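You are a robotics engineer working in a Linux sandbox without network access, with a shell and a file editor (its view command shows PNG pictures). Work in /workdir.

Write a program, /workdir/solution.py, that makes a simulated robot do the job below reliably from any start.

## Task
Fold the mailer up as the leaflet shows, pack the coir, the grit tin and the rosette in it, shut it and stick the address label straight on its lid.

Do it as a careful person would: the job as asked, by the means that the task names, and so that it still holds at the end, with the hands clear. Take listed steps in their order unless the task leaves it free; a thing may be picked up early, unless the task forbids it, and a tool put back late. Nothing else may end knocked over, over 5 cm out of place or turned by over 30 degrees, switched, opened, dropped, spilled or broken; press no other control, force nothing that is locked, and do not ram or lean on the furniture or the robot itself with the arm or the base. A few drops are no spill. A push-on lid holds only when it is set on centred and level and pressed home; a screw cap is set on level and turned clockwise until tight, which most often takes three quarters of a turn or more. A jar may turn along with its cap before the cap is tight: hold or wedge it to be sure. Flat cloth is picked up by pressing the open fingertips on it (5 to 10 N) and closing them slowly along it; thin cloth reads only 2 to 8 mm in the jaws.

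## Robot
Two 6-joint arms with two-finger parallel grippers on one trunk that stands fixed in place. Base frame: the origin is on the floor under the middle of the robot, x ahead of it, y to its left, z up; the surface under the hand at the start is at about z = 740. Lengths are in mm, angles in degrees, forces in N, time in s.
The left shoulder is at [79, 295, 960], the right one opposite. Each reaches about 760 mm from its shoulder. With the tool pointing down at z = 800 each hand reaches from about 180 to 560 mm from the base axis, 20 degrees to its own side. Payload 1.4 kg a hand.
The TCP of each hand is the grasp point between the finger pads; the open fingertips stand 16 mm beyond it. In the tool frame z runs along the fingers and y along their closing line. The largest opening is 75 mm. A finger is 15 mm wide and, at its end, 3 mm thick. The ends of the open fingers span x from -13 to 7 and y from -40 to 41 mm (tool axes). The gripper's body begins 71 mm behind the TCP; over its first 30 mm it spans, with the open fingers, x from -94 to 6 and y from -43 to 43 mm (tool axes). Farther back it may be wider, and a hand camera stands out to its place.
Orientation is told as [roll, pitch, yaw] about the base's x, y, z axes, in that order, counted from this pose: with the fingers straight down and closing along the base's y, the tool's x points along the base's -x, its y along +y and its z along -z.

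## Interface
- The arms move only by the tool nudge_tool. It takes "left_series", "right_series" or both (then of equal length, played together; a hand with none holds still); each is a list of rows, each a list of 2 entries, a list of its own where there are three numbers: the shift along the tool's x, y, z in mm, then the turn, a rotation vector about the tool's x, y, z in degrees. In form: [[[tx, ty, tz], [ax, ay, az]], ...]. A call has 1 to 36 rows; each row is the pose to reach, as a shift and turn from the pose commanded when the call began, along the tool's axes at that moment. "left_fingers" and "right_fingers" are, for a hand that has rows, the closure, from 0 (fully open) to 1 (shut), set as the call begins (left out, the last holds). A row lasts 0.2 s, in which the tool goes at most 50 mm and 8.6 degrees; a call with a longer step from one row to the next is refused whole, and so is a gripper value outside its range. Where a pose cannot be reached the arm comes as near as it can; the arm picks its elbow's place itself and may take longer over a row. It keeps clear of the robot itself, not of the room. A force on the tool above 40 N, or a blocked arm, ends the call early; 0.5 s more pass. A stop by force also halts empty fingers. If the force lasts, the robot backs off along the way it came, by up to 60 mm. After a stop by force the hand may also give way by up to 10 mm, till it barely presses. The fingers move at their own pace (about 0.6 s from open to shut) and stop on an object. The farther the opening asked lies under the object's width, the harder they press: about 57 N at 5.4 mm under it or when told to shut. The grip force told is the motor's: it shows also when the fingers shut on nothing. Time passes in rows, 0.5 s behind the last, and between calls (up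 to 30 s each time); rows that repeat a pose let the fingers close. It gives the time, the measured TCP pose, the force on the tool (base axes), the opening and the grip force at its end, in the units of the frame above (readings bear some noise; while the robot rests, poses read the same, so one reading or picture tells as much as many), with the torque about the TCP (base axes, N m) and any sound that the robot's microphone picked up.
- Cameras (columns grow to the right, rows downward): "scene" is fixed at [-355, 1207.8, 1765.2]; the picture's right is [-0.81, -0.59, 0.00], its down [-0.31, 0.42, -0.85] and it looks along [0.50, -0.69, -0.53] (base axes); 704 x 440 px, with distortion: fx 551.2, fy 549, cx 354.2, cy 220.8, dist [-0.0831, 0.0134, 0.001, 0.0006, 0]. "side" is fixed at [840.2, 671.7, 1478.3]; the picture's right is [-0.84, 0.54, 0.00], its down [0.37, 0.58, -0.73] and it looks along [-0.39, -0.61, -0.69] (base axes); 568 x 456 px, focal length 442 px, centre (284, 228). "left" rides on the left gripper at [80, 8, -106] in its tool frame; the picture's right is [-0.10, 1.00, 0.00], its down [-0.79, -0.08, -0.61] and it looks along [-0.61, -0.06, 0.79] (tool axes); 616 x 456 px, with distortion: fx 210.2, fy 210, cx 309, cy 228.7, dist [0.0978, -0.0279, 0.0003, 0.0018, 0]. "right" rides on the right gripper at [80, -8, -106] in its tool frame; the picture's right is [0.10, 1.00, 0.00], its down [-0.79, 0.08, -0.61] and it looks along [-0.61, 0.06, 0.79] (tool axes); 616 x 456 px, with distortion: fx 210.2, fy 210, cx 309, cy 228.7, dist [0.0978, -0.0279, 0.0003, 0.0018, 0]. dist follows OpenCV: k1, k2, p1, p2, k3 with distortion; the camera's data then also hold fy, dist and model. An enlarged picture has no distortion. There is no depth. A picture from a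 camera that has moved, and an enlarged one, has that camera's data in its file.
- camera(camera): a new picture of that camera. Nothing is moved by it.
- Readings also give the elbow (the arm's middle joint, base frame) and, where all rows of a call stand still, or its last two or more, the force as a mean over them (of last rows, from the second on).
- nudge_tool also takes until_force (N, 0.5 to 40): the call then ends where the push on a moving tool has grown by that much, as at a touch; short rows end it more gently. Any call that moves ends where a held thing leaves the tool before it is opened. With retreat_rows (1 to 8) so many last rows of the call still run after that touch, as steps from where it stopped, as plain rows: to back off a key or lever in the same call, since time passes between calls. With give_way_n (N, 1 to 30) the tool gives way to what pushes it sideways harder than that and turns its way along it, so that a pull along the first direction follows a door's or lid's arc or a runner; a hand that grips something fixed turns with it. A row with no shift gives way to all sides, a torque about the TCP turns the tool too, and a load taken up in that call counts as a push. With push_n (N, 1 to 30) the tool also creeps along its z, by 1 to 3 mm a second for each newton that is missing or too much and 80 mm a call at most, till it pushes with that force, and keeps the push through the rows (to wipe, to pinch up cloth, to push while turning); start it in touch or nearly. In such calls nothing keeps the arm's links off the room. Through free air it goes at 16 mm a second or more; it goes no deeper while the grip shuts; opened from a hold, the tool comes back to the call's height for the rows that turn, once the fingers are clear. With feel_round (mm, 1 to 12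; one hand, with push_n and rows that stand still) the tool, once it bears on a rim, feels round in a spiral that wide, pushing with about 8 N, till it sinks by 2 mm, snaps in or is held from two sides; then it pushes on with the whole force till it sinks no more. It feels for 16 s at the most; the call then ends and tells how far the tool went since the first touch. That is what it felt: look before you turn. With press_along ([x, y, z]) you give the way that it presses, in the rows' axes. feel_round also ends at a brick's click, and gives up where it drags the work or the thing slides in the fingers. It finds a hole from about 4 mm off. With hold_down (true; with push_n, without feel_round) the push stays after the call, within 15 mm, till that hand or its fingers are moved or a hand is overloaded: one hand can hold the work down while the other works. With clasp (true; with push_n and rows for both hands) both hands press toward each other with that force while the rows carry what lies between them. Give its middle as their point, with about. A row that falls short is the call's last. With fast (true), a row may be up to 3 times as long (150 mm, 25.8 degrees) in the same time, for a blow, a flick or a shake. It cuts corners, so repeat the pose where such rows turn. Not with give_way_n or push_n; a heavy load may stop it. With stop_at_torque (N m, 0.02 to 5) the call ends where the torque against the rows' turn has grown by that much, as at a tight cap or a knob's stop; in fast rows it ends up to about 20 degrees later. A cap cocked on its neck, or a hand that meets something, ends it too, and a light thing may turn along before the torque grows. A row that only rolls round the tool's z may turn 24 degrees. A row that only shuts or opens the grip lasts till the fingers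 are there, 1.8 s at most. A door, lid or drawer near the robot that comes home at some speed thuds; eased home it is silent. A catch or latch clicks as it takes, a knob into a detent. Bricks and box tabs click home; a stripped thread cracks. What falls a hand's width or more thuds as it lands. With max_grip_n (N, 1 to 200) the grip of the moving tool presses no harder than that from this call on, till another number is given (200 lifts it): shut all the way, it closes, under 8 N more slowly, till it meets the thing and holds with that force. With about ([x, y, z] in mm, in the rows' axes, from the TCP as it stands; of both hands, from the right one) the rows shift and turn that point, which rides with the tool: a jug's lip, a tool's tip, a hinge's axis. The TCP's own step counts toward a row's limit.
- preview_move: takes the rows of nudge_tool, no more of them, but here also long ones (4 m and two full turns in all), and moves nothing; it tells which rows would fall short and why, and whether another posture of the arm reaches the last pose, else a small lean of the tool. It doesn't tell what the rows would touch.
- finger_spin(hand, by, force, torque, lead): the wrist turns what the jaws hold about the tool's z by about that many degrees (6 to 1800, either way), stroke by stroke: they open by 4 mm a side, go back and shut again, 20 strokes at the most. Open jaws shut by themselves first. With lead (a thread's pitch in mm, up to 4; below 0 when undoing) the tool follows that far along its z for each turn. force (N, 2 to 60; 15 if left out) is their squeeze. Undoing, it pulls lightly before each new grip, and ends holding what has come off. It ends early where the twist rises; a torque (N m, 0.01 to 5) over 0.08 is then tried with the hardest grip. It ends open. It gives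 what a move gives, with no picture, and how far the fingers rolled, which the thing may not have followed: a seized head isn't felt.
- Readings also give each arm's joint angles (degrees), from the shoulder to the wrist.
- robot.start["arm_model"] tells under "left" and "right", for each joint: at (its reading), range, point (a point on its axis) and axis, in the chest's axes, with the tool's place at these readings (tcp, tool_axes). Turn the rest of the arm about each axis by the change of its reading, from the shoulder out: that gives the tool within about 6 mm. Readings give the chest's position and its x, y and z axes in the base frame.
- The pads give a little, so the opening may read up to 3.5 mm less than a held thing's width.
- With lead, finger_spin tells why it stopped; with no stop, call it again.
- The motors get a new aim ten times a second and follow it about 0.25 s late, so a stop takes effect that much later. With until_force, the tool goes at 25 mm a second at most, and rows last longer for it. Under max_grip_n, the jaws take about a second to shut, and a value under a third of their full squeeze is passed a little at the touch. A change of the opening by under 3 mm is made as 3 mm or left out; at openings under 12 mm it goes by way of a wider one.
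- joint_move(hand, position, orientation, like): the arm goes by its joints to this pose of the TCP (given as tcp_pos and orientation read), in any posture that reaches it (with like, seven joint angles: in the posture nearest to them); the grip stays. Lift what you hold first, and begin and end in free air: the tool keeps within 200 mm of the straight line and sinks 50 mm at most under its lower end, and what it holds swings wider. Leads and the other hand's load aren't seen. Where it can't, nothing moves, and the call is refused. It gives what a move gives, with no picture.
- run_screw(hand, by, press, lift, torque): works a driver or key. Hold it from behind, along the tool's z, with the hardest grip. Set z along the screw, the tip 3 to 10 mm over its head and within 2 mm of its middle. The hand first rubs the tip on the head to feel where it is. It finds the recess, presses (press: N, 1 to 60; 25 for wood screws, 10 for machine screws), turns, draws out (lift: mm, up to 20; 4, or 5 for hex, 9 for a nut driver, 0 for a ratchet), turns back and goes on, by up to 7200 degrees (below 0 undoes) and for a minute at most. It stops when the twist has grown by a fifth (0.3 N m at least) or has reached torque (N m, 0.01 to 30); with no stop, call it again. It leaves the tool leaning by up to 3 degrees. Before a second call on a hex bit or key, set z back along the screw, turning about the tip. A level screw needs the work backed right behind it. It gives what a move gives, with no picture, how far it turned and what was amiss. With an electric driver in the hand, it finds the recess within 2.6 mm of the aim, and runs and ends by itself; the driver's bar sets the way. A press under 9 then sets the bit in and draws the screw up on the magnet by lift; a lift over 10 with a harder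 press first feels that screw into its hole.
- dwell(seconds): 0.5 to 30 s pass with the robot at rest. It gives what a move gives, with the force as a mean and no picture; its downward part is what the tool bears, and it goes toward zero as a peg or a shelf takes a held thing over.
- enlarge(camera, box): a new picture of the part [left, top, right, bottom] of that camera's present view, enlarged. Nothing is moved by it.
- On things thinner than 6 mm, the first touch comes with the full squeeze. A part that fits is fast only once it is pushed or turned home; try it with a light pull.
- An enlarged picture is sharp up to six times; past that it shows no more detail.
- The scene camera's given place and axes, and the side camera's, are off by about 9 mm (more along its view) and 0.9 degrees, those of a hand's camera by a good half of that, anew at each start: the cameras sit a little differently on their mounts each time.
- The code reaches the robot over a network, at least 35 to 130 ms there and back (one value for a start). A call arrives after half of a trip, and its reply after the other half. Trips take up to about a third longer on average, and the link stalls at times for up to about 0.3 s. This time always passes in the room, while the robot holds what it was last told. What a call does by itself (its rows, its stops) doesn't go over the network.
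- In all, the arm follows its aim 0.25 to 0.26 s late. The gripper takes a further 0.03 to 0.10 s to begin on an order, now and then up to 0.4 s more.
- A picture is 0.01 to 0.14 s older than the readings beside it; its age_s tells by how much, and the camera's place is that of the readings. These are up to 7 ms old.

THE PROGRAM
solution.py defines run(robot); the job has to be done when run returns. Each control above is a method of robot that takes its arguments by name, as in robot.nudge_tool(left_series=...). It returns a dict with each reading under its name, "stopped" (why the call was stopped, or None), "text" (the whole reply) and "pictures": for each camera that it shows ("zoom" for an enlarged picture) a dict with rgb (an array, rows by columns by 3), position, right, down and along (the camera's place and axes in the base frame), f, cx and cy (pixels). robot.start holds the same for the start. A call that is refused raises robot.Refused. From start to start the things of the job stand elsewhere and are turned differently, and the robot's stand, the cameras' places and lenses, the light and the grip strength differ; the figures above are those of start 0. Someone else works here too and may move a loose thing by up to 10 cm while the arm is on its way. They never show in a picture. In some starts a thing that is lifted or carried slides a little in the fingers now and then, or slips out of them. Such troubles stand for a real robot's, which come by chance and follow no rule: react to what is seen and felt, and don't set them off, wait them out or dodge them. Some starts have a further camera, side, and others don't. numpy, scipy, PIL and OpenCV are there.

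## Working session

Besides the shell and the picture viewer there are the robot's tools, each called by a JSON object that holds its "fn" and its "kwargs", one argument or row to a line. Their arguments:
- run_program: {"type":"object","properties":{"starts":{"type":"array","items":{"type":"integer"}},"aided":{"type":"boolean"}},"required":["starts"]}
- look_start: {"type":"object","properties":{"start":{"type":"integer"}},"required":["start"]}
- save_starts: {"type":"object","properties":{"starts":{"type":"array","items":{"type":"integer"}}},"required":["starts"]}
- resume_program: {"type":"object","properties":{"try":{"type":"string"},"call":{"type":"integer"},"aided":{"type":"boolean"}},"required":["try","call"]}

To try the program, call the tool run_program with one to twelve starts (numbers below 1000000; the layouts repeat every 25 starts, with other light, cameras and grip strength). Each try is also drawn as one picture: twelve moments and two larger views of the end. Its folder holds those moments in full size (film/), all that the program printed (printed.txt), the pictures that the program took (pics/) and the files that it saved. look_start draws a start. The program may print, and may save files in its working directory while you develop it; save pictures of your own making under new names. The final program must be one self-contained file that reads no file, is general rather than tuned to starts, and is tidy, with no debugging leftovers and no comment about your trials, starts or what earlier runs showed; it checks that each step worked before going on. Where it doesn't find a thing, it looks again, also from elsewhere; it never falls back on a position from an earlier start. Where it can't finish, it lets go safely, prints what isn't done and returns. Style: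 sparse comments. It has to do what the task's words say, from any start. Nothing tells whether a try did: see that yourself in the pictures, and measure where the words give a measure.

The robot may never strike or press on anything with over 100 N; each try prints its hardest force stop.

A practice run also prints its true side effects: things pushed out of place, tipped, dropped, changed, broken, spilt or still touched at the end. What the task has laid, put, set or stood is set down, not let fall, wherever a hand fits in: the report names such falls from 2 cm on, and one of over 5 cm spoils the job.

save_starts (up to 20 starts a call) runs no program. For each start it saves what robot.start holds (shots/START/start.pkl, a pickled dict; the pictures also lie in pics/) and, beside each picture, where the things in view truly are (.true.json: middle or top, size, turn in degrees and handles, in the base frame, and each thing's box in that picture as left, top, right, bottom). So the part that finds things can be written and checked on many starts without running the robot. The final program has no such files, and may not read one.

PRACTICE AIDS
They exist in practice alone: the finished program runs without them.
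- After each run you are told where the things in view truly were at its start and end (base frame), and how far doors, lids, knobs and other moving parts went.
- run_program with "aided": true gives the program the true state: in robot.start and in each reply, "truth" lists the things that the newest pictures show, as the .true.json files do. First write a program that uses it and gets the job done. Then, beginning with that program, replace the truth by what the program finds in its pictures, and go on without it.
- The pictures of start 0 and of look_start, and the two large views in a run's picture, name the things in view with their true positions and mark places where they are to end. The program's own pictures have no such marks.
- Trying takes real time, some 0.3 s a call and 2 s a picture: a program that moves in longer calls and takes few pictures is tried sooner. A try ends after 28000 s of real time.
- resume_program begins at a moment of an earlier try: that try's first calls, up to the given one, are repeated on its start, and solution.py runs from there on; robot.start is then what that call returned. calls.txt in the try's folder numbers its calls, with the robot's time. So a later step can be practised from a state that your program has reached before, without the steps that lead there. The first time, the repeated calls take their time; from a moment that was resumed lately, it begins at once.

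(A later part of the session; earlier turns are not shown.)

```bash
cd /workdir && cat bot.py
```

```text
from see import *
import re
JOINTS=[0,1,3,4,5,6]
def lean(ahead=0,out=0):
    "Direction from fingertip to wrist for a lean away from the robot and outward."
    return unit([np.tan(np.radians(ahead)),np.tan(np.radians(out)),1])
def slant(rise,around): return vec(cd(rise)*sd(around),cd(rise)*cd(around),sd(rise))
def heading(c):
    "The camera's side of the hand: 0 is outward, -90 is toward the robot."
    return vec(sd(c),cd(c),0)
class Frame:
    "A place on the table. Each hand sees it mirrored: a runs away from the robot and b outward."
    def __init__(s,x,y,yaw):
        s.o=vec(x,y,TABLE); s.yaw=yaw; s.R=rv((0,0,yaw))
    def axes(s,h): return s.R*(1,SG[h],1)
    def __call__(s,h,tip,up=UP,cam=-90,at=TIP,pad=None):
        A=s.axes(h); T=axes(-A@up,A@(heading(cam) if np.isscalar(cam) else vec(*cam))); p=s.o+A@vec(*tip)-T@at
        if pad is not None: p=p-T[:,1]*np.sign(T[:,1]@A@vec(*pad))*norm(pad)
        return p,T
    def local(s,h,X): return s.axes(h).T@(X-s.o)
    def moved(s,a=0,b=0,turn=0): return Frame(*(s.o+s.R@(a,b,0))[:2],s.yaw+turn)
def reading(r,h):
    T=Rotation.from_euler('xyz',r[h+'_orientation'],degrees=True).as_matrix()@DOWN
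    return vec(*r[h+'_tcp_pos']),T,vec(*r[h+'_joint angles'])[JOINTS]
class Shot:
    "A hand's picture, with the camera's place in the tool's axes."
    def __init__(s,h,picture,r):
        s.h=h; s.cam=Cam(picture); p,T,s.q=reading(r,h); s.mount=T.T@(s.cam.o-p),T.T@s.cam.R
    def place(s,err):
        p,T=true_pose(s.h,s.q,err)
        return p+T@(s.mount[0]+err[12:15]),T@rv(err[15:])@s.mount[1]
    def view(s,err):
        s.cam.o,s.cam.R=s.place(err[s.h])
        return s.cam
def calibrate(sights,tips,blank):
    "Both arms' errors and the blank's place, from where each picture shows the blank and the fingertips."
    def unpack(z): return {L:z[:18]*SPREAD,R:z[18:36]*SPREAD},Mailer(blank.o+(*z[36:38]*30,0),rv(UP*z[38]*5)@blank.R)
    def misfit(z):
        err,box=unpack(z); out=[]
        for shot,o,Q in sights:
            o1,Q1=shot.place(err[shot.h]); d=np.r_[(box.o+box.R@(o+160*Q[:,2])-o1-160*Q1[:,2])/.9,np.degrees(cv2.Rodrigues(box.R@Q@Q1.T)[0][:,0])/.22]
            out+=list(d/np.sqrt(1+norm(d)/4))
        for shot,rays,points in tips:
            e=err[shot.h]; d=(points-shot.mount[0]-e[12:15])@rv(e[15:])@shot.mount[1]; d=(d[:,:2]/d[:,2:]-rays).ravel()*300
            out+=list(d/np.sqrt(1+norm(d)/4))
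        return np.r_[out,z]
    best=least_squares(misfit,np.zeros(39),method='lm',ftol=1e-4)
    return *unpack(best.x),norm(best.fun[:6*len(sights)].reshape(-1,6),1)
def sight(shot,box):
    return shot,box.R.T@(shot.cam.o-box.o),box.R.T@shot.cam.R
def tip_sight(shot,width):
    points=vec((6.2,-2-width/2,16),(6.2,2+width/2,16)) if width>10 else vec((5.9,0,16))
    cam=shot.cam; found=fingertips(cam,cam.px((points-shot.mount[0])@shot.mount[1]@cam.R.T+cam.o))
    return [] if found is None else [(shot,(cam.ray(found)@cam.R)[:,:2],points)]
class Failed(Exception):
    "A step did not work."
def need(fine,trouble):
    if not fine: raise Failed(trouble)
def lifted(pose,z): return pose[0]+UP*z,pose[1]
def drawn(pose,back): return pose[0]-pose[1][:,2]*back,pose[1]
def turned(pose,pivot,turn): return pivot+rv(turn)@(pose[0]-pivot),rv(turn)@pose[1]
def carried(pose,M,T): return T.o+T.R@M.R.T@(pose[0]-M.o),T.R@M.R.T@pose[1]
def margin(h,*poses): return min(ik(h,*pose)[1] for pose in poses)
class Bot:
    "The two arms, commanded and read in true poses."
    def __init__(s,robot):
        s.robot=robot; s.last=robot.start; s.err={h:np.zeros(18) for h in SG}; s.cmd={}; s.pressed={}; s.stop=None; s.misfit=[]; s.seen={}
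        s.sync(L,R)
    def call(s,name,**kw):
        r=getattr(s.robot,name)(**kw)
        if 'left_tcp_pos' in r: s.last=r
        return r
    def pose(s,h):
        p,T,q=reading(s.last,h); P,_,T0=fk(h,q); p1,T1=true_pose(h,q,s.err[h])
        return p+p1-P[6],T1@T0.T@T
    def tip(s,h,at=TIP):
        p,T=s.pose(h)
        return p+T@at
    def force(s,h): return vec(*s.last.get(h+'_mean force',s.last[h+'_wrist_force']))
    def width(s,h): return s.last[h+'_grip_width']
    def sync(s,*hands):
        for h in hands: s.cmd[h]=s.pose(h)
    def recalibrate(s,sights,tips,blank):
        s.err,blank,s.misfit=calibrate(sights,tips,blank); s.sync(L,R)
        return blank
    def level(s,h): s.cmd[h]=np.r_[s.cmd[h][0][:2],s.pose(h)[0][2]],s.cmd[h][1]
    def send(s,rows,jaws=None,along=None,**options):
        "Plays poses; tells whether all of them were played."
        for i in range(0,len(next(iter(rows.values()))),36):
            args=dict(options)
            for h in rows:
                p0,T0=read_pose(h,s.cmd[h],s.err[h]); poses=[read_pose(h,row,s.err[h]) for row in rows[h][i:i+36]]
                args[h+'_series']=[[(T0.T@(p-p0)).round(3).tolist(),logR(T0.T@T).round(3).tolist()] for p,T in poses]
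                if jaws and h in jaws: args[h+'_fingers']=1-jaws[h]/75
                if along is not None: args['press_along']=(s.cmd[h][1].T@unit(along)).round(4).tolist()
                s.cmd[h]=rows[h][i:i+36][-1]
            r=s.call('nudge_tool',**args); s.stop=r['stopped'] or ('out of reach' if 'out of reach' in r['text'] else None)
            if s.stop:
                s.sync(*rows); s.row=i+int((re.findall(r'row (\d+)',r['text']) or [1])[0])
                return False
        return True
    def insist(s,ways,jaws=None,**options):
        "A move that goes on when card gives way between the fingers."
        for _ in range(3):
            if s.go(ways,jaws,**options) or 'left the tool' not in s.stop: break
    def go(s,ways,jaws=None,step=25,turn=6,rest=0,**options):
        "Moves the hands together through their lists of poses, and passes over those that are out of reach."
        ways={h:[s.cmd[h]]+(w if isinstance(w,list) else [w]) for h,w in ways.items()}; rows={h:[] for h in ways}; leg=[]
        for k in range(1,max(map(len,ways.values()))):
            legs={h:(w[min(k-1,len(w)-1)],w[min(k,len(w)-1)]) for h,w in ways.items()}
            n=1+int(max(max(norm(b[0]-a[0])/step,norm(logR(a[1].T@b[1]))/turn) for a,b in legs.values())); leg+=[k]*n
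            for h,(a,b) in legs.items():
                d=logR(a[1].T@b[1]); rows[h]+=[(a[0]+(b[0]-a[0])*i/n,a[1]@rv(d*i/n)) for i in range(1,n+1)]
        if s.send({h:w+w[-1:]*rest for h,w in rows.items()},jaws,**options): return True
        k=leg[min(s.row,len(leg))-1]
        return s.stop=='out of reach' and k<leg[-1] and s.go({h:w[k+1:] or w[-1:] for h,w in ways.items()},jaws,step,turn,rest,**options)
    def leave(s,h,way,**options):
        "A move that has to take a hand clear of the card."
        s.go({h:way},**options); end=way[-1] if isinstance(way,list) else way
        need(norm(s.pose(h)[0]-end[0])<30,'the '+h+' hand did not get clear')
    def travel(s,goals,jaws=None,step=35):
        "Nearly straight moves in free air on which the wrists turn as their joints do."
        def between(h,k):
            (p0,T0),(p1,T1)=s.cmd[h],goals[h]; P,_,T=fk(h,ik(h,p0,T0)[0]*(1-k)+ik(h,p1,T1)[0]*k); p=p0+(p1-p0)*k
            return p if margin(h,(p,T))>4 else P[6],T
        for _ in range(2):
            if s.go({h:[between(h,k) for k in (.25,.5,.75)]+[goals[h]] for h in goals},jaws,step,8,1): return s.settle(*goals,tries=1,tol=7)
            if s.stop!='out of reach': break
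        need(all(norm(s.cmd[h][0]-p)<15 for h,(p,T) in goals.items()),'a hand did not get through: '+s.stop)
    def reaches(s,h,pose):
        p0,T0=read_pose(h,s.cmd[h],s.err[h]); q0,q1=ik(h,p0,T0)[0],ik(h,*read_pose(h,pose,s.err[h]))[0]
        rows=[fk(h,q0+(q1-q0)*k) for k in (.25,.5,.75,1)]
        text=s.call('preview_move',**{h+'_series':[[(T0.T@(P[6]-p0)).tolist(),logR(T0.T@T).tolist()] for P,_,T in rows]})['text']
        return 'row 4' not in text
    def shift(s,ways,jaws=None,**options):
        return s.send({h:[(s.cmd[h][0]+d,s.cmd[h][1]) for d in ds] for h,ds in ways.items()},jaws,**options)
    def jaws(s,h,width,rows=2,**options): return s.shift({h:[0*UP]*rows},{h:width},**options)
    def settle(s,*hands,tries=2,tol=1.2):
        "Takes out what a hand in free air stands off its command."
        goal=dict(s.cmd)
        for _ in range(tries):
            off={h:goal[h][0]-s.pose(h)[0] for h in hands}
            if max(map(norm,off.values()))<tol: break
            if not s.shift({h:[d*min(.8,12/(norm(d)+1e-9))]*2 for h,d in off.items()}): return
        s.cmd.update(goal)
    def turn(s,h,axis,angle,at,step=3,**options):
        p,T=s.cmd[h]; n=int(abs(angle)/step)+1
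        return s.send({h:[turned((p,T),p+T@at,axis*angle*min(1,i/n)) for i in range(1,n+2)]},**options)
    def feel(s,h,force=8):
        "Lowers the hand till it stands on something."
        for rows in (5,3,3,3,3,3):
            z=s.tip(h)[2]; s.shift({h:[0*UP]*rows},push_n=force,along=-UP)
            if z-s.tip(h)[2]<1 or s.force(h)[2]>force+1: break
        s.level(h)
    def hold(s,h,force=22):
        s.feel(h); s.pressed[h]=0*UP; more=force-8
        for _ in range(3):
            d=give(h,s.pose(h),-UP*more,TIP); n=int(norm(d)/8)+1; s.pressed[h]=s.pressed[h]+d
            s.shift({h:[d*min(1,i/n) for i in range(1,n+2)]}); more=force+2-s.force(h)[2]
            if more<5: break
    def unhold(s,h,away=50*UP):
        d=-s.pressed.pop(h,0*UP); s.shift({h:[d/2,d,d]+[d+away*i/3 for i in (1,2,3,3)]}); s.sync(h)
    @property
    def place(s): return Frame(*s.box.o[:2],np.degrees(np.arctan2(-s.box.R[0,1],s.box.R[1,1])))
    def expect(s,place=None,**angles):
        "Tells the model of the mailer what has been done to it."
        if place: s.box=Mailer(place.o,place.R,s.box.A)
        s.box.A.update({n.replace('_',' '):a for n,a in angles.items()})
    def shot(s,h):
        r=s.call('camera',camera=h)
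        return Shot(h,r['pictures'][h],s.last)
def give(h,pose,force,at):
    "How far the command has to lead for a fingertip to push with this force."
    P,A,T=fk(h,ik(h,*pose)[0]); J=np.cross(A,(P[6]+T@at-P[:6])/1000).T
    return 1000*J@(J.T@force/STIFFNESS)
def lead(h,pose,force,at=EDGE): return pose[0]+give(h,pose,force,at),pose[1]
```

```bash
cd /workdir && cat eye.py dev.py solution.py lg
```

```text
from bot import *
VIEWS=[((-20,120,130),(-10,10),-90),((30,130,110),(-5,20),0),((-40,130,110),(-35,10),-45),((20,120,120),(-25,15),-160),((70,130,130),(-4,5),-60),((-50,130,120),(-5,38),-90)]
def parked(h): return vec(300,SG[h]*300,930),DOWN
def park(B,*hands,jaws=None):
    B.go({h:lifted(B.cmd[h],max(0,890-B.cmd[h][0][2])) for h in hands},step=35)
    B.travel({h:parked(h) for h in hands},jaws)
def seen(found): return found[2]>40 and found[1]>.27*found[2]
def fit_blank(cam,blank):
    "The blank as a badly known camera sees it."
    spread=about(blank,cam.o,8,3); best=fit(cam,blank,spread)
    for u,v in [(1,0),(-1,0),(0,1),(0,-1),(1,1),(-1,-1),(1,-1),(-1,1)]:
        if best[1]>max(30,.36*best[2]): break
        best=max(best,fit(cam,moved(blank,spread[:,3:]@(cam.R@(u,v,0))*1.2),spread),key=lambda f:f[1])
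    return best
def find_blank(B):
    cams=[B.shot(h).view(B.err) for h in SG]+[Cam(B.call('camera',camera='scene')['pictures']['scene'])]
    found=[(fit(cam,guess,about(guess,cam.o,8,2)),guess) for cam in cams for guess in blank_guesses(cam)]
    best,guess=max(found,key=lambda f:f[0][1])
    print('blank',guess.o,best[1:])  #D
    return guess if seen(best) else None
def survey(B):
    "Finds the flat blank and learns from pictures of it how far the arms' readings are off."
    park(B,L,R,jaws={L:75,R:75}); tips=[t for h in SG for t in tip_sight(B.shot(h),B.width(h))]
    for attempt in range(4):
        blank=find_blank(B)
        if blank is None:
            B.travel({h:(vec(260+40*attempt,SG[h]*(150+30*attempt),980),DOWN) for h in SG}); continue
        W=Frame(np.clip(blank.o[0],350,400),np.clip(blank.o[1],-30,50),0); sights=[]
        for i in range(len(VIEWS)):
            views={L:VIEWS[i],R:VIEWS[i-2]}
            B.travel({h:W(h,tip,lean(*up),cam) for h,(tip,up,cam) in views.items()},{L:0,R:0})
            for h in SG:
                shot=B.shot(h); tips+=tip_sight(shot,0); found=fit_blank(shot.view(B.err),blank)
                print(h,i,'%.0f/%d'%found[1:],end=' ')  #D
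                if seen(found): sights.append(sight(shot,found[0]))
            if sights: blank=B.recalibrate(sights,tips,blank)
        good={h:sum(s.h==h and e<4 for (s,_,_),e in zip(sights,B.misfit)) for h in SG}
        print(good,B.misfit)  #D
        if min(good.values())>3 and sum(good.values())>=len(sights)-1: return blank
        B.err={h:np.zeros(18) for h in SG}; B.sync(L,R); park(B,L,R)
    raise Failed('the blank was not found')
def lookout(M,h): return M(h,(-55,215,170),lean(-8,20))
def search(cam,box,tilt,loose):
    "Tries places all around the one where the mailer was."
    guesses=[moved(box,np.r_[x,y,0,0,0,turn,np.zeros(len(NAMES)-1)]) for x in range(-110,111,22) for y in range(-110,111,22) for turn in (-20,-10,0,10,20) if x*x+y*y<125**2]
    rough=[fit(cam,guess,about(guess,guess.o,10,4)[:,[0,1,5]],(7,3.5)) for guess in guesses]
    return max((follow(cam,f[0],5,tilt,**loose) for f in sorted(rough,key=lambda f:.2*f[2]-f[1])[:4]),key=lambda f:f[1])
def look(B,h,shift=8,tilt=0,free=True,**loose):
    "Brings the model of the mailer up to date from a hand's picture; a free hand may look from elsewhere."
    for attempt in range(3):
        cam=B.shot(h).view(B.err); box,share,_=follow(cam,B.box,shift,tilt,**loose)
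        B.judge(h,cam,shift,tilt,loose,box,share)  #D
        if share<.27: box,share,_=search(cam,B.box,tilt,loose)
        if share>=.27:
            B.box=box
            return B.place
        if not free: break
        B.go({h:lifted(B.cmd[h],max(0,900-B.cmd[h][0][2]))}); B.travel({h:lifted(lookout(B.place.moved(-25*attempt),h),25*attempt)})
    raise Failed('the mailer is not to be seen as it should be')
def approach(B,h,pose,jaws=None,**spread):
    "Goes to a pose by the mailer and looks from there, till the mailer is seen to stay put."
    for _ in range(4):
        goal=pose(B.place); B.travel({h:goal},None if jaws is None else {h:jaws}); M=look(B,h,**spread)
        if norm(pose(M)[0]-B.cmd[h][0])<25: return M
    raise Failed('the mailer does not stay put')
def review(B,h,jaws=None,**spread): return approach(B,h,lambda M:lookout(M,h),jaws,**spread)
ROOM=Frame(0,0,0)
FOOT={'coir':9,'grit tin':9,'rosette':9,'label':75}
def spy(cam,name,foot,near=None,within=135):
    "The thing's place in this picture, or None."
    found=[(misfit,v) for misfit,v in find(cam,name,TABLE+foot) if misfit<(4.5 if name=='rosette' else 2.4)]
    if near is not None: found=[(misfit+norm(v[:2]-near.o[:2])/80,v) for misfit,v in found if norm(v[:2]-near.o[:2])<within]
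    return Frame(*min(found,key=lambda f:f[0])[1]) if found else None
def scout(B,h,*names):
    "Looks over a hand's side of the table, from one place after another, till the things are found."
    missing=list(names)
    for x,y,pitch in ((390,390,20),(440,300,10),(370,490,25),(330,380,0),(430,160,15),(460,420,30),(320,220,0)):
        B.travel({h:ROOM(h,(x,y,195),lean(-pitch,0))},{h:0}); cam=B.shot(h).view(B.err)
        for name in list(missing):
            place=spy(cam,name,FOOT[name],B.seen.get(name),300)
            B.judge_thing(name,place,cam)  #D
            if place: B.seen[name]=place; missing.remove(name)
        if not missing: return
    raise Failed('not found: '+', '.join(missing))
def close_in(B,h,name,pose,jaws):
    "Goes to a pose by a thing and looks from there, till the thing is seen to stay put."
    for _ in range(5):
        was=B.seen[name]; B.travel({h:pose(was)},{h:jaws}); cam=B.shot(h).view(B.err); place=spy(cam,name,FOOT[name],was)
        B.judge_thing(name,place,cam)  #D
        if place is None: B.go({h:lifted(B.cmd[h],max(0,900-B.cmd[h][0][2]))}); scout(B,h,name); continue
        B.seen[name]=place
        if norm(place.o-was.o)<25: return place
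    raise Failed('the '+name+' does not stay put')
def obstacles(B):
    "Points on the upper rims of the feeder, the board and the goods."
    def rim(F,a,b,z): return [F.o+F.R@(u*a/2,v*b/2,z) for u in np.linspace(-1,1,9) for v in np.linspace(-1,1,9) if max(abs(u),abs(v))==1]
    row=B.seen['rosette'].o-B.seen['coir'].o; board=Frame(*B.seen['grit tin'].o[:2],np.degrees(np.arctan2(row[1],row[0])))
    return np.array(rim(B.seen['label'].moved(38),120,118,77)+rim(board,260,100,9)+[p for name in FOOT if name!='label' for p in rim(Frame(*B.seen[name].o[:2],board.yaw),48,60,42)])
import sys, pickle, glob, os, traceback
from bot import *
from PIL import Image
np.set_printoptions(precision=1,suppress=True,linewidth=200)
FULL={'front':'front wall','back':'back wall','lid':'lid','tuck':'tuck flap'}
for k in SG: FULL.update({k+' '+a:k+' '+b for a,b in [('front ear',)*2,('back ear',)*2,('wing','lid wing'),('outer','outer wall'),('top','wall top'),('inner','inner wall')]})
def extra(r): return [l for l in r['text'].split('\n') if l and not l.startswith(('left_','right_','chest','time_s','left joints','right joints'))]
def short(n): return n if ' ' not in n else n[0].upper()+(''.join(w[0] for w in n.split()[1:]) if 'ear' in n else n.split()[1][:3])
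def true_things(th,X=lambda p:p):
    def rim(c,yaw,a,b,z): return [X(vec(*c[:2],0)+rv(UP*yaw)@(u*a/2,v*b/2,740+z)) for u in np.linspace(-1,1,9) for v in np.linspace(-1,1,9) if max(abs(u),abs(v))==1]
    t=th['address label']; P=rim(t['centre']+rv(UP*(t['yaw']+90))[:,0]*37.7,t['yaw'],120,118,77)
    t=th['grit tin']; P+=rim(t['centre'],t['yaw'],100,260,9)+rim(t['centre'],t['yaw'],60,215,42)
    return np.array(P)
class Dev(Bot):
    n=0; gauge=None; seen={}; done='second_side'
    def __init__(s,robot):
        s.th={}; s.note(robot.start); super().__init__(robot)
    def note(s,r):
        for t in r.get('truth',[]): s.th[t['name']]=t
        if r.get('truth'):
            s.fresh={t['name'] for t in r['truth']}
            if 'mailer' not in s.fresh and 'mailer' in s.th:
                Q,t=Mailer((0,0,0),np.eye(3),s.angles()).panels(); A,Bq=[],[]
                for n in ('front','back','left outer','right outer','lid'):
                    if 'mailer '+FULL[n] in s.fresh:
                        P=np.array(PARTS[n][3]); i=NAMES.index(n); A.append(complex(*(Q[i]@(*(P.min(0)+P.max(0))/2,0)+t[i])[:2])); Bq.append(complex(*s.th['mailer '+FULL[n]]['centre'][:2]))
                if len(A)>1 and np.std(A)>25:
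                    A,Bq=np.array(A),np.array(Bq); k=((Bq-Bq.mean())*np.conj(A-A.mean())).sum(); k/=abs(k); c=Bq.mean()-k*A.mean()
                    s.th['mailer']=dict(s.th['mailer'],centre=[c.real,c.imag,741],yaw=np.degrees(np.angle(k))-90,tilt=0)
    def call(s,name,**kw):
        s.n+=1; r=super().call(name,**kw); s.note(r)
        if name=='preview_move': return r
        f=sys._getframe(1)
        while f.f_back and f.f_code.co_filename.endswith(('bot.py','dev.py')): via=f.f_code.co_name; f=f.f_back
        notes=[e[:6]+'..'+e[e.find('(row'):][:90] if 'out of reach' in e else e[:110] for e in extra(r) if 'stops so far' not in e and (name not in ('camera','enlarge') or 'heard' in e)]
        hands=[h for h in SG if h+'_series' in kw]
        if hands or notes:
            T=s.truth() if s.gauge else Frame(380,0,0); out='%d %s:%d %s'%(s.n,f.f_code.co_name,f.f_lineno,via[:4])
            for h in hands: out+=' %s %d %d %d F %d %d %d w%.3g'%(h[0].upper(),*T.local(h,s.tip(h)).round(),*(T.axes(h).T@s.force(h)).round(),round(s.width(h),1))
            if s.gauge:
                if not hasattr(s,'told'): s.told={}
                now=s.angles()|{'x':T.o[0],'y':T.o[1],'yaw':T.yaw,'tilt':s.th['mailer']['tilt']}
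                for n,a in now.items():
                    if abs(a-s.told.get(n,0))>=2: s.told[n]=a; out+=' %s=%.0f'%(short(n),a)
            t=s.th.get('address label')
            if t and 'address label' in s.fresh and s.gauge and f.f_code.co_name in ('peel','stick','press'):
                F=s.seen['label'] if f.f_code.co_name=='peel' else T; now='lab %d %d %d r%.0f t%.0f %s'%(*F.local(L,s.X(t['centre'])),t['yaw']+90-F.yaw,t['tilt'],t.get('foot_top_z',''))
                if now!=getattr(s,'lab',''): s.lab=now; out+=' '+now
            print(out,*['!! '+e for e in notes])
        return r
    def judge(s,h,cam,shift,tilt,loose,box,share):
        true=s.model() if s.gauge else box; f=sys._getframe(2)
        while f.f_code.co_filename.endswith('eye.py'): f=f.f_back
        os.makedirs('looks',exist_ok=True); pickle.dump((h,cam.rgb,cam.o,cam.R,cam.f,cam.c,cam.dist,s.box,shift,tilt,loose,true,[n for n,f in FULL.items() if 'mailer '+f in s.fresh]),open('looks/%03d.pkl'%s.n,'wb'))
        print('%d %s:%d LOOK %s q%.2f err %d %d r%.1f t%.0f'%(s.n,f.f_code.co_name,f.f_lineno,h[0].upper(),share,*(true.R.T@(box.o-true.o))[:2].round(),logR(true.R.T@box.R)[2],norm(logR(true.R.T@box.R)[:2])),' '.join('%s=%.0f/%.0f%s'%(short(n),box.A[n],true.A[n],'' if 'mailer '+FULL[n] in s.fresh else '?') for n in NAMES[1:] if loose.get(n.replace(' ','_'),0)>3 or abs(box.A[n]-true.A[n])>6 and 'mailer '+FULL[n] in s.fresh))
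    def judge_thing(s,name,place,cam):
        t=s.th.get('address label' if name=='label' else name); os.makedirs('looks',exist_ok=True); pickle.dump((name,cam.rgb,cam.o,cam.R,cam.f,cam.c,cam.dist,t and s.X(t['centre'])),open('looks/%03d%s.pkl'%(s.n,name[0]),'wb'))
        if place is None or t is None: return print(s.n,'SPY',name,place and place.o[:2])
        print(s.n,'SPY',name,'err',(place.o-s.X(t['centre']))[:2].round(1),'r%.1f'%((place.yaw-t['yaw']-90*(name=='label')-logR(s.gauge[0])[2]+90)%180-90) if name in ('coir','label') else '',t['centre'],t['tilt'])
    def true_things(s):
        import t1
        here=os.getcwd(); os.chdir('/workdir'); th=t1.things(int(here.split('start')[-1])%25); os.chdir(here)
        return true_things(th,s.X)
    def set_gauge(s,box):
        if 'mailer' not in s.th: return
        m=s.th['mailer']; Q=box.R@rv((0,0,-m['yaw']-90)); s.gauge=Q,box.o-Q@(*m['centre'][:2],740); print('gauge',box.o[:2]-m['centre'][:2],logR(Q)[2].round(1))
    def X(s,p): return s.gauge[0]@p+s.gauge[1] if s.gauge else vec(*p)
    def truth(s):
        m=s.th['mailer']; return Frame(*s.X(m['centre'])[:2],m['yaw']+90+logR(s.gauge[0])[2])
    def angles(s): return {n:s.th['mailer '+f]['now'] for n,f in FULL.items() if 'mailer '+f in s.th}
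    def st(s,M,tag,h,*names,at=TIP,side=None):
        if 'mailer' not in s.th: return print(tag,h[0],M.local(h,s.tip(h,at)).round(),'F',s.force(h).round(),'w%.0f'%s.width(h))
        T=s.truth(); d=M.R.T@(T.o-M.o); full=lambda n:'mailer '+FULL.get(n,FULL.get((side or h)+' '+n))
        A=' '.join('%s=%s'%(''.join(w[0] for w in n.split()) if ' ' in n else n[:3],'%.0f'%s.th[full(n)]['now'] if full(n) in s.fresh else '?') for n in names)
        print(tag,h[0],M.local(h,s.tip(h,at)).round().astype(int),'F',(M.axes(h).T@s.force(h)).round().astype(int),'w%.0f'%s.width(h),A,'M %.0f %.0f r%.0f t%.0f'%(*d[:2],T.yaw-M.yaw,s.th['mailer']['tilt']))
    def all(s): print('  ALL',' | '.join(f"{n} {a:.0f}" for n,a in s.angles().items() if abs(a)>2),'| M',s.truth().o[:2],'%.0f'%s.truth().yaw)
    def pic(s,cam,name=None):
        p=s.call('camera',camera=cam)['pictures'][cam]
        if name: Image.fromarray(p['rgb']).save(name+'.png')
        return p
    def zoom(s,cam,X,w,name):
        if not hasattr(s,'cams'): s.cams={}
        if cam not in s.cams: s.cams[cam]=Cam(s.pic(cam))
        c=s.cams[cam].px(X); H,W=s.cams[cam].rgb.shape[:2]; h=w*H/W; x=np.clip(c[0],w,W-w); y=np.clip(c[1],h,H-h)
        Image.fromarray(s.call('enlarge',camera=cam,box=[int(x-w),int(y-h),int(x+w),int(y+h)])['pictures']['zoom']['rgb']).save(name+'.png')
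    def model(s):
        T=s.truth(); m=s.th['mailer']; box=Mailer(T.o,T.R,s.angles())
        if m['tilt'] or any(s.th.get(k,{'centre':[0,0,0]})['centre'][2]>746 for k in ('mailer','mailer front wall') if k in s.fresh and s.th[k].get('now',0)<3):
            def off(v):
                b=Mailer(T.o+v[:3],T.R@rv(v[3:]),box.A); Q,t=b.panels(); out=[]
                for n,f in [('base',0),*FULL.items()]:
                    k='mailer '+f if f else 'mailer'
                    if k in s.fresh and n.split()[-1] in ('base','front','back','outer','inner','top'):
                        P=np.array(PARTS[n][3]); i=NAMES.index(n); out+=list(Q[i]@(*(P.min(0)+P.max(0))/2,0)+t[i]-s.X(s.th[k]['centre']))
                return np.r_[out,v*.05]
            v=least_squares(off,np.zeros(6)).x; box=Mailer(T.o+v[:3],T.R@rv(v[3:]),box.A)
        return box
    def keep(s,h,tag):
        shot=s.shot(h); pickle.dump((shot.h,shot.cam.rgb,*shot.place(s.err[h]),s.model(),[n for n,f in FULL.items() if 'mailer '+f in s.fresh]),open('/workdir/keep/%s_%s.pkl'%(os.getcwd().split('/')[-1][:3]+'%d'%s.last['time_s'],tag),'wb'))
    def __getstate__(s): return {k:v for k,v in s.__dict__.items() if k!='robot'}
def key(r): return '/workdir/ck/%.1f_%.1f_%.1f.pkl'%(r['time_s'],*r['left_tcp_pos'][:2])
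def mark(B,stage):
    B.stage=stage; os.makedirs('/workdir/ck',exist_ok=True); pickle.dump(B,open(key(B.last),'wb')); print('== %s /%d t=%.0f'%(stage,B.n,B.last['time_s']))
def begin(robot):
    sys.stdout=open('log.txt','w',buffering=1)
    if robot.start['time_s']==0: B=Dev(robot); B.stage=None; return B
    now=vec(robot.start['time_s'],*robot.start['left_tcp_pos'][:2]); far=lambda f: round(norm((vec(*map(float,f.split('/')[-1][:-4].split('_')))-now)*(.5,1,1)),2)
    fs=[f for f in glob.glob('/workdir/ck/*.pkl') if far(f)<3]
    if not fs:
        f=max([f for f in glob.glob('/workdir/ck/*.pkl') if float(f.split('/')[-1].split('_')[0])<now[0]],key=os.path.getmtime); print('older',f)
        B=pickle.load(open(f,'rb')); B.robot=robot; B.last=robot.start; B.note(robot.start); B.sync(L,R); return B
    B=pickle.load(open(min(fs,key=far),'rb')); B.robot=robot; return B
def play(robot,stages,until=None):
    B=begin(robot); stages=[(f.__name__,f) for f in stages]; names=[n for n,f in stages]
    if 'label' not in B.seen and B.stage and B.gauge: t=B.th['address label']; B.seen['label']=Frame(*B.X(t['centre'])[:2],t['yaw']+90)
    B.stage={'fold_wings':'fold_flaps'}.get(B.stage,B.stage)
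    if B.stage=='end': B.stage=B.done and names[names.index(B.done)+1]
    for n,f in stages[names.index(B.stage) if B.stage else 0:]:
        mark(B,n)
        if n==until: return
        try: f(B); B.done=n
        except Failed as e: print('FAILED',e); B.all(); B.pic(L,'zL'); B.pic(R,'zR'); return
    mark(B,'end')
import sys; sys.path.insert(0,'/workdir')
from dev import *
from job import *
def run(robot):
    B=begin(robot); t=B.th['address label']; F=Frame(*B.X(t['centre'])[:2],t['yaw']+90); grip=(30,1); P=lambda *v: label_pose(F,grip,*v)
    def s(tag):
        t=B.th['address label']; f=B.th['label feeder']; n=F.R.T@B.pose(R)[1][:,1]; n*=np.sign(n[2]); rel=rv(-UP*(f['yaw']+90))@(vec(*t['centre'])-f['centre'])
        print(tag,F.local(R,B.tip(R)).round(),'th %.0f roll %.0f'%tuple(np.degrees(np.arctan(n[:2]/n[2]))),'F',(F.axes(R).T@B.force(R)).round(),'w%.1f'%B.width(R),'rel',rel.round(),t['tilt'],t['foot_top_z'],f['centre'])
    B.call=lambda name,**kw: (lambda r:(B.note(r),r)[1])(Bot.call(B,name,**kw))
    s('start')
    for v in [(12,75),(12,80),(12,85),(8,85),(4,85),(0,85),(0,90),(0,95),(5,90),(10,90),(15,90),(20,90),(25,90),(20,85),(15,85),(10,85),(5,80,3),(0,80,3),(0,75,5),(-3,75,5)]:
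        B.go({R:P(*v)},step=10,rest=3); s(v)
#!/bin/bash
d=$(ls -d /workdir/runs/* | tail -1); [ -n "$1" ] && d=$(ls -d /workdir/runs/$1_*)
cat $d/log.txt | cut -c1-260; grep -A12 Traceback $d/printed.txt | tail -8; tail -1 $d/calls.txt
```

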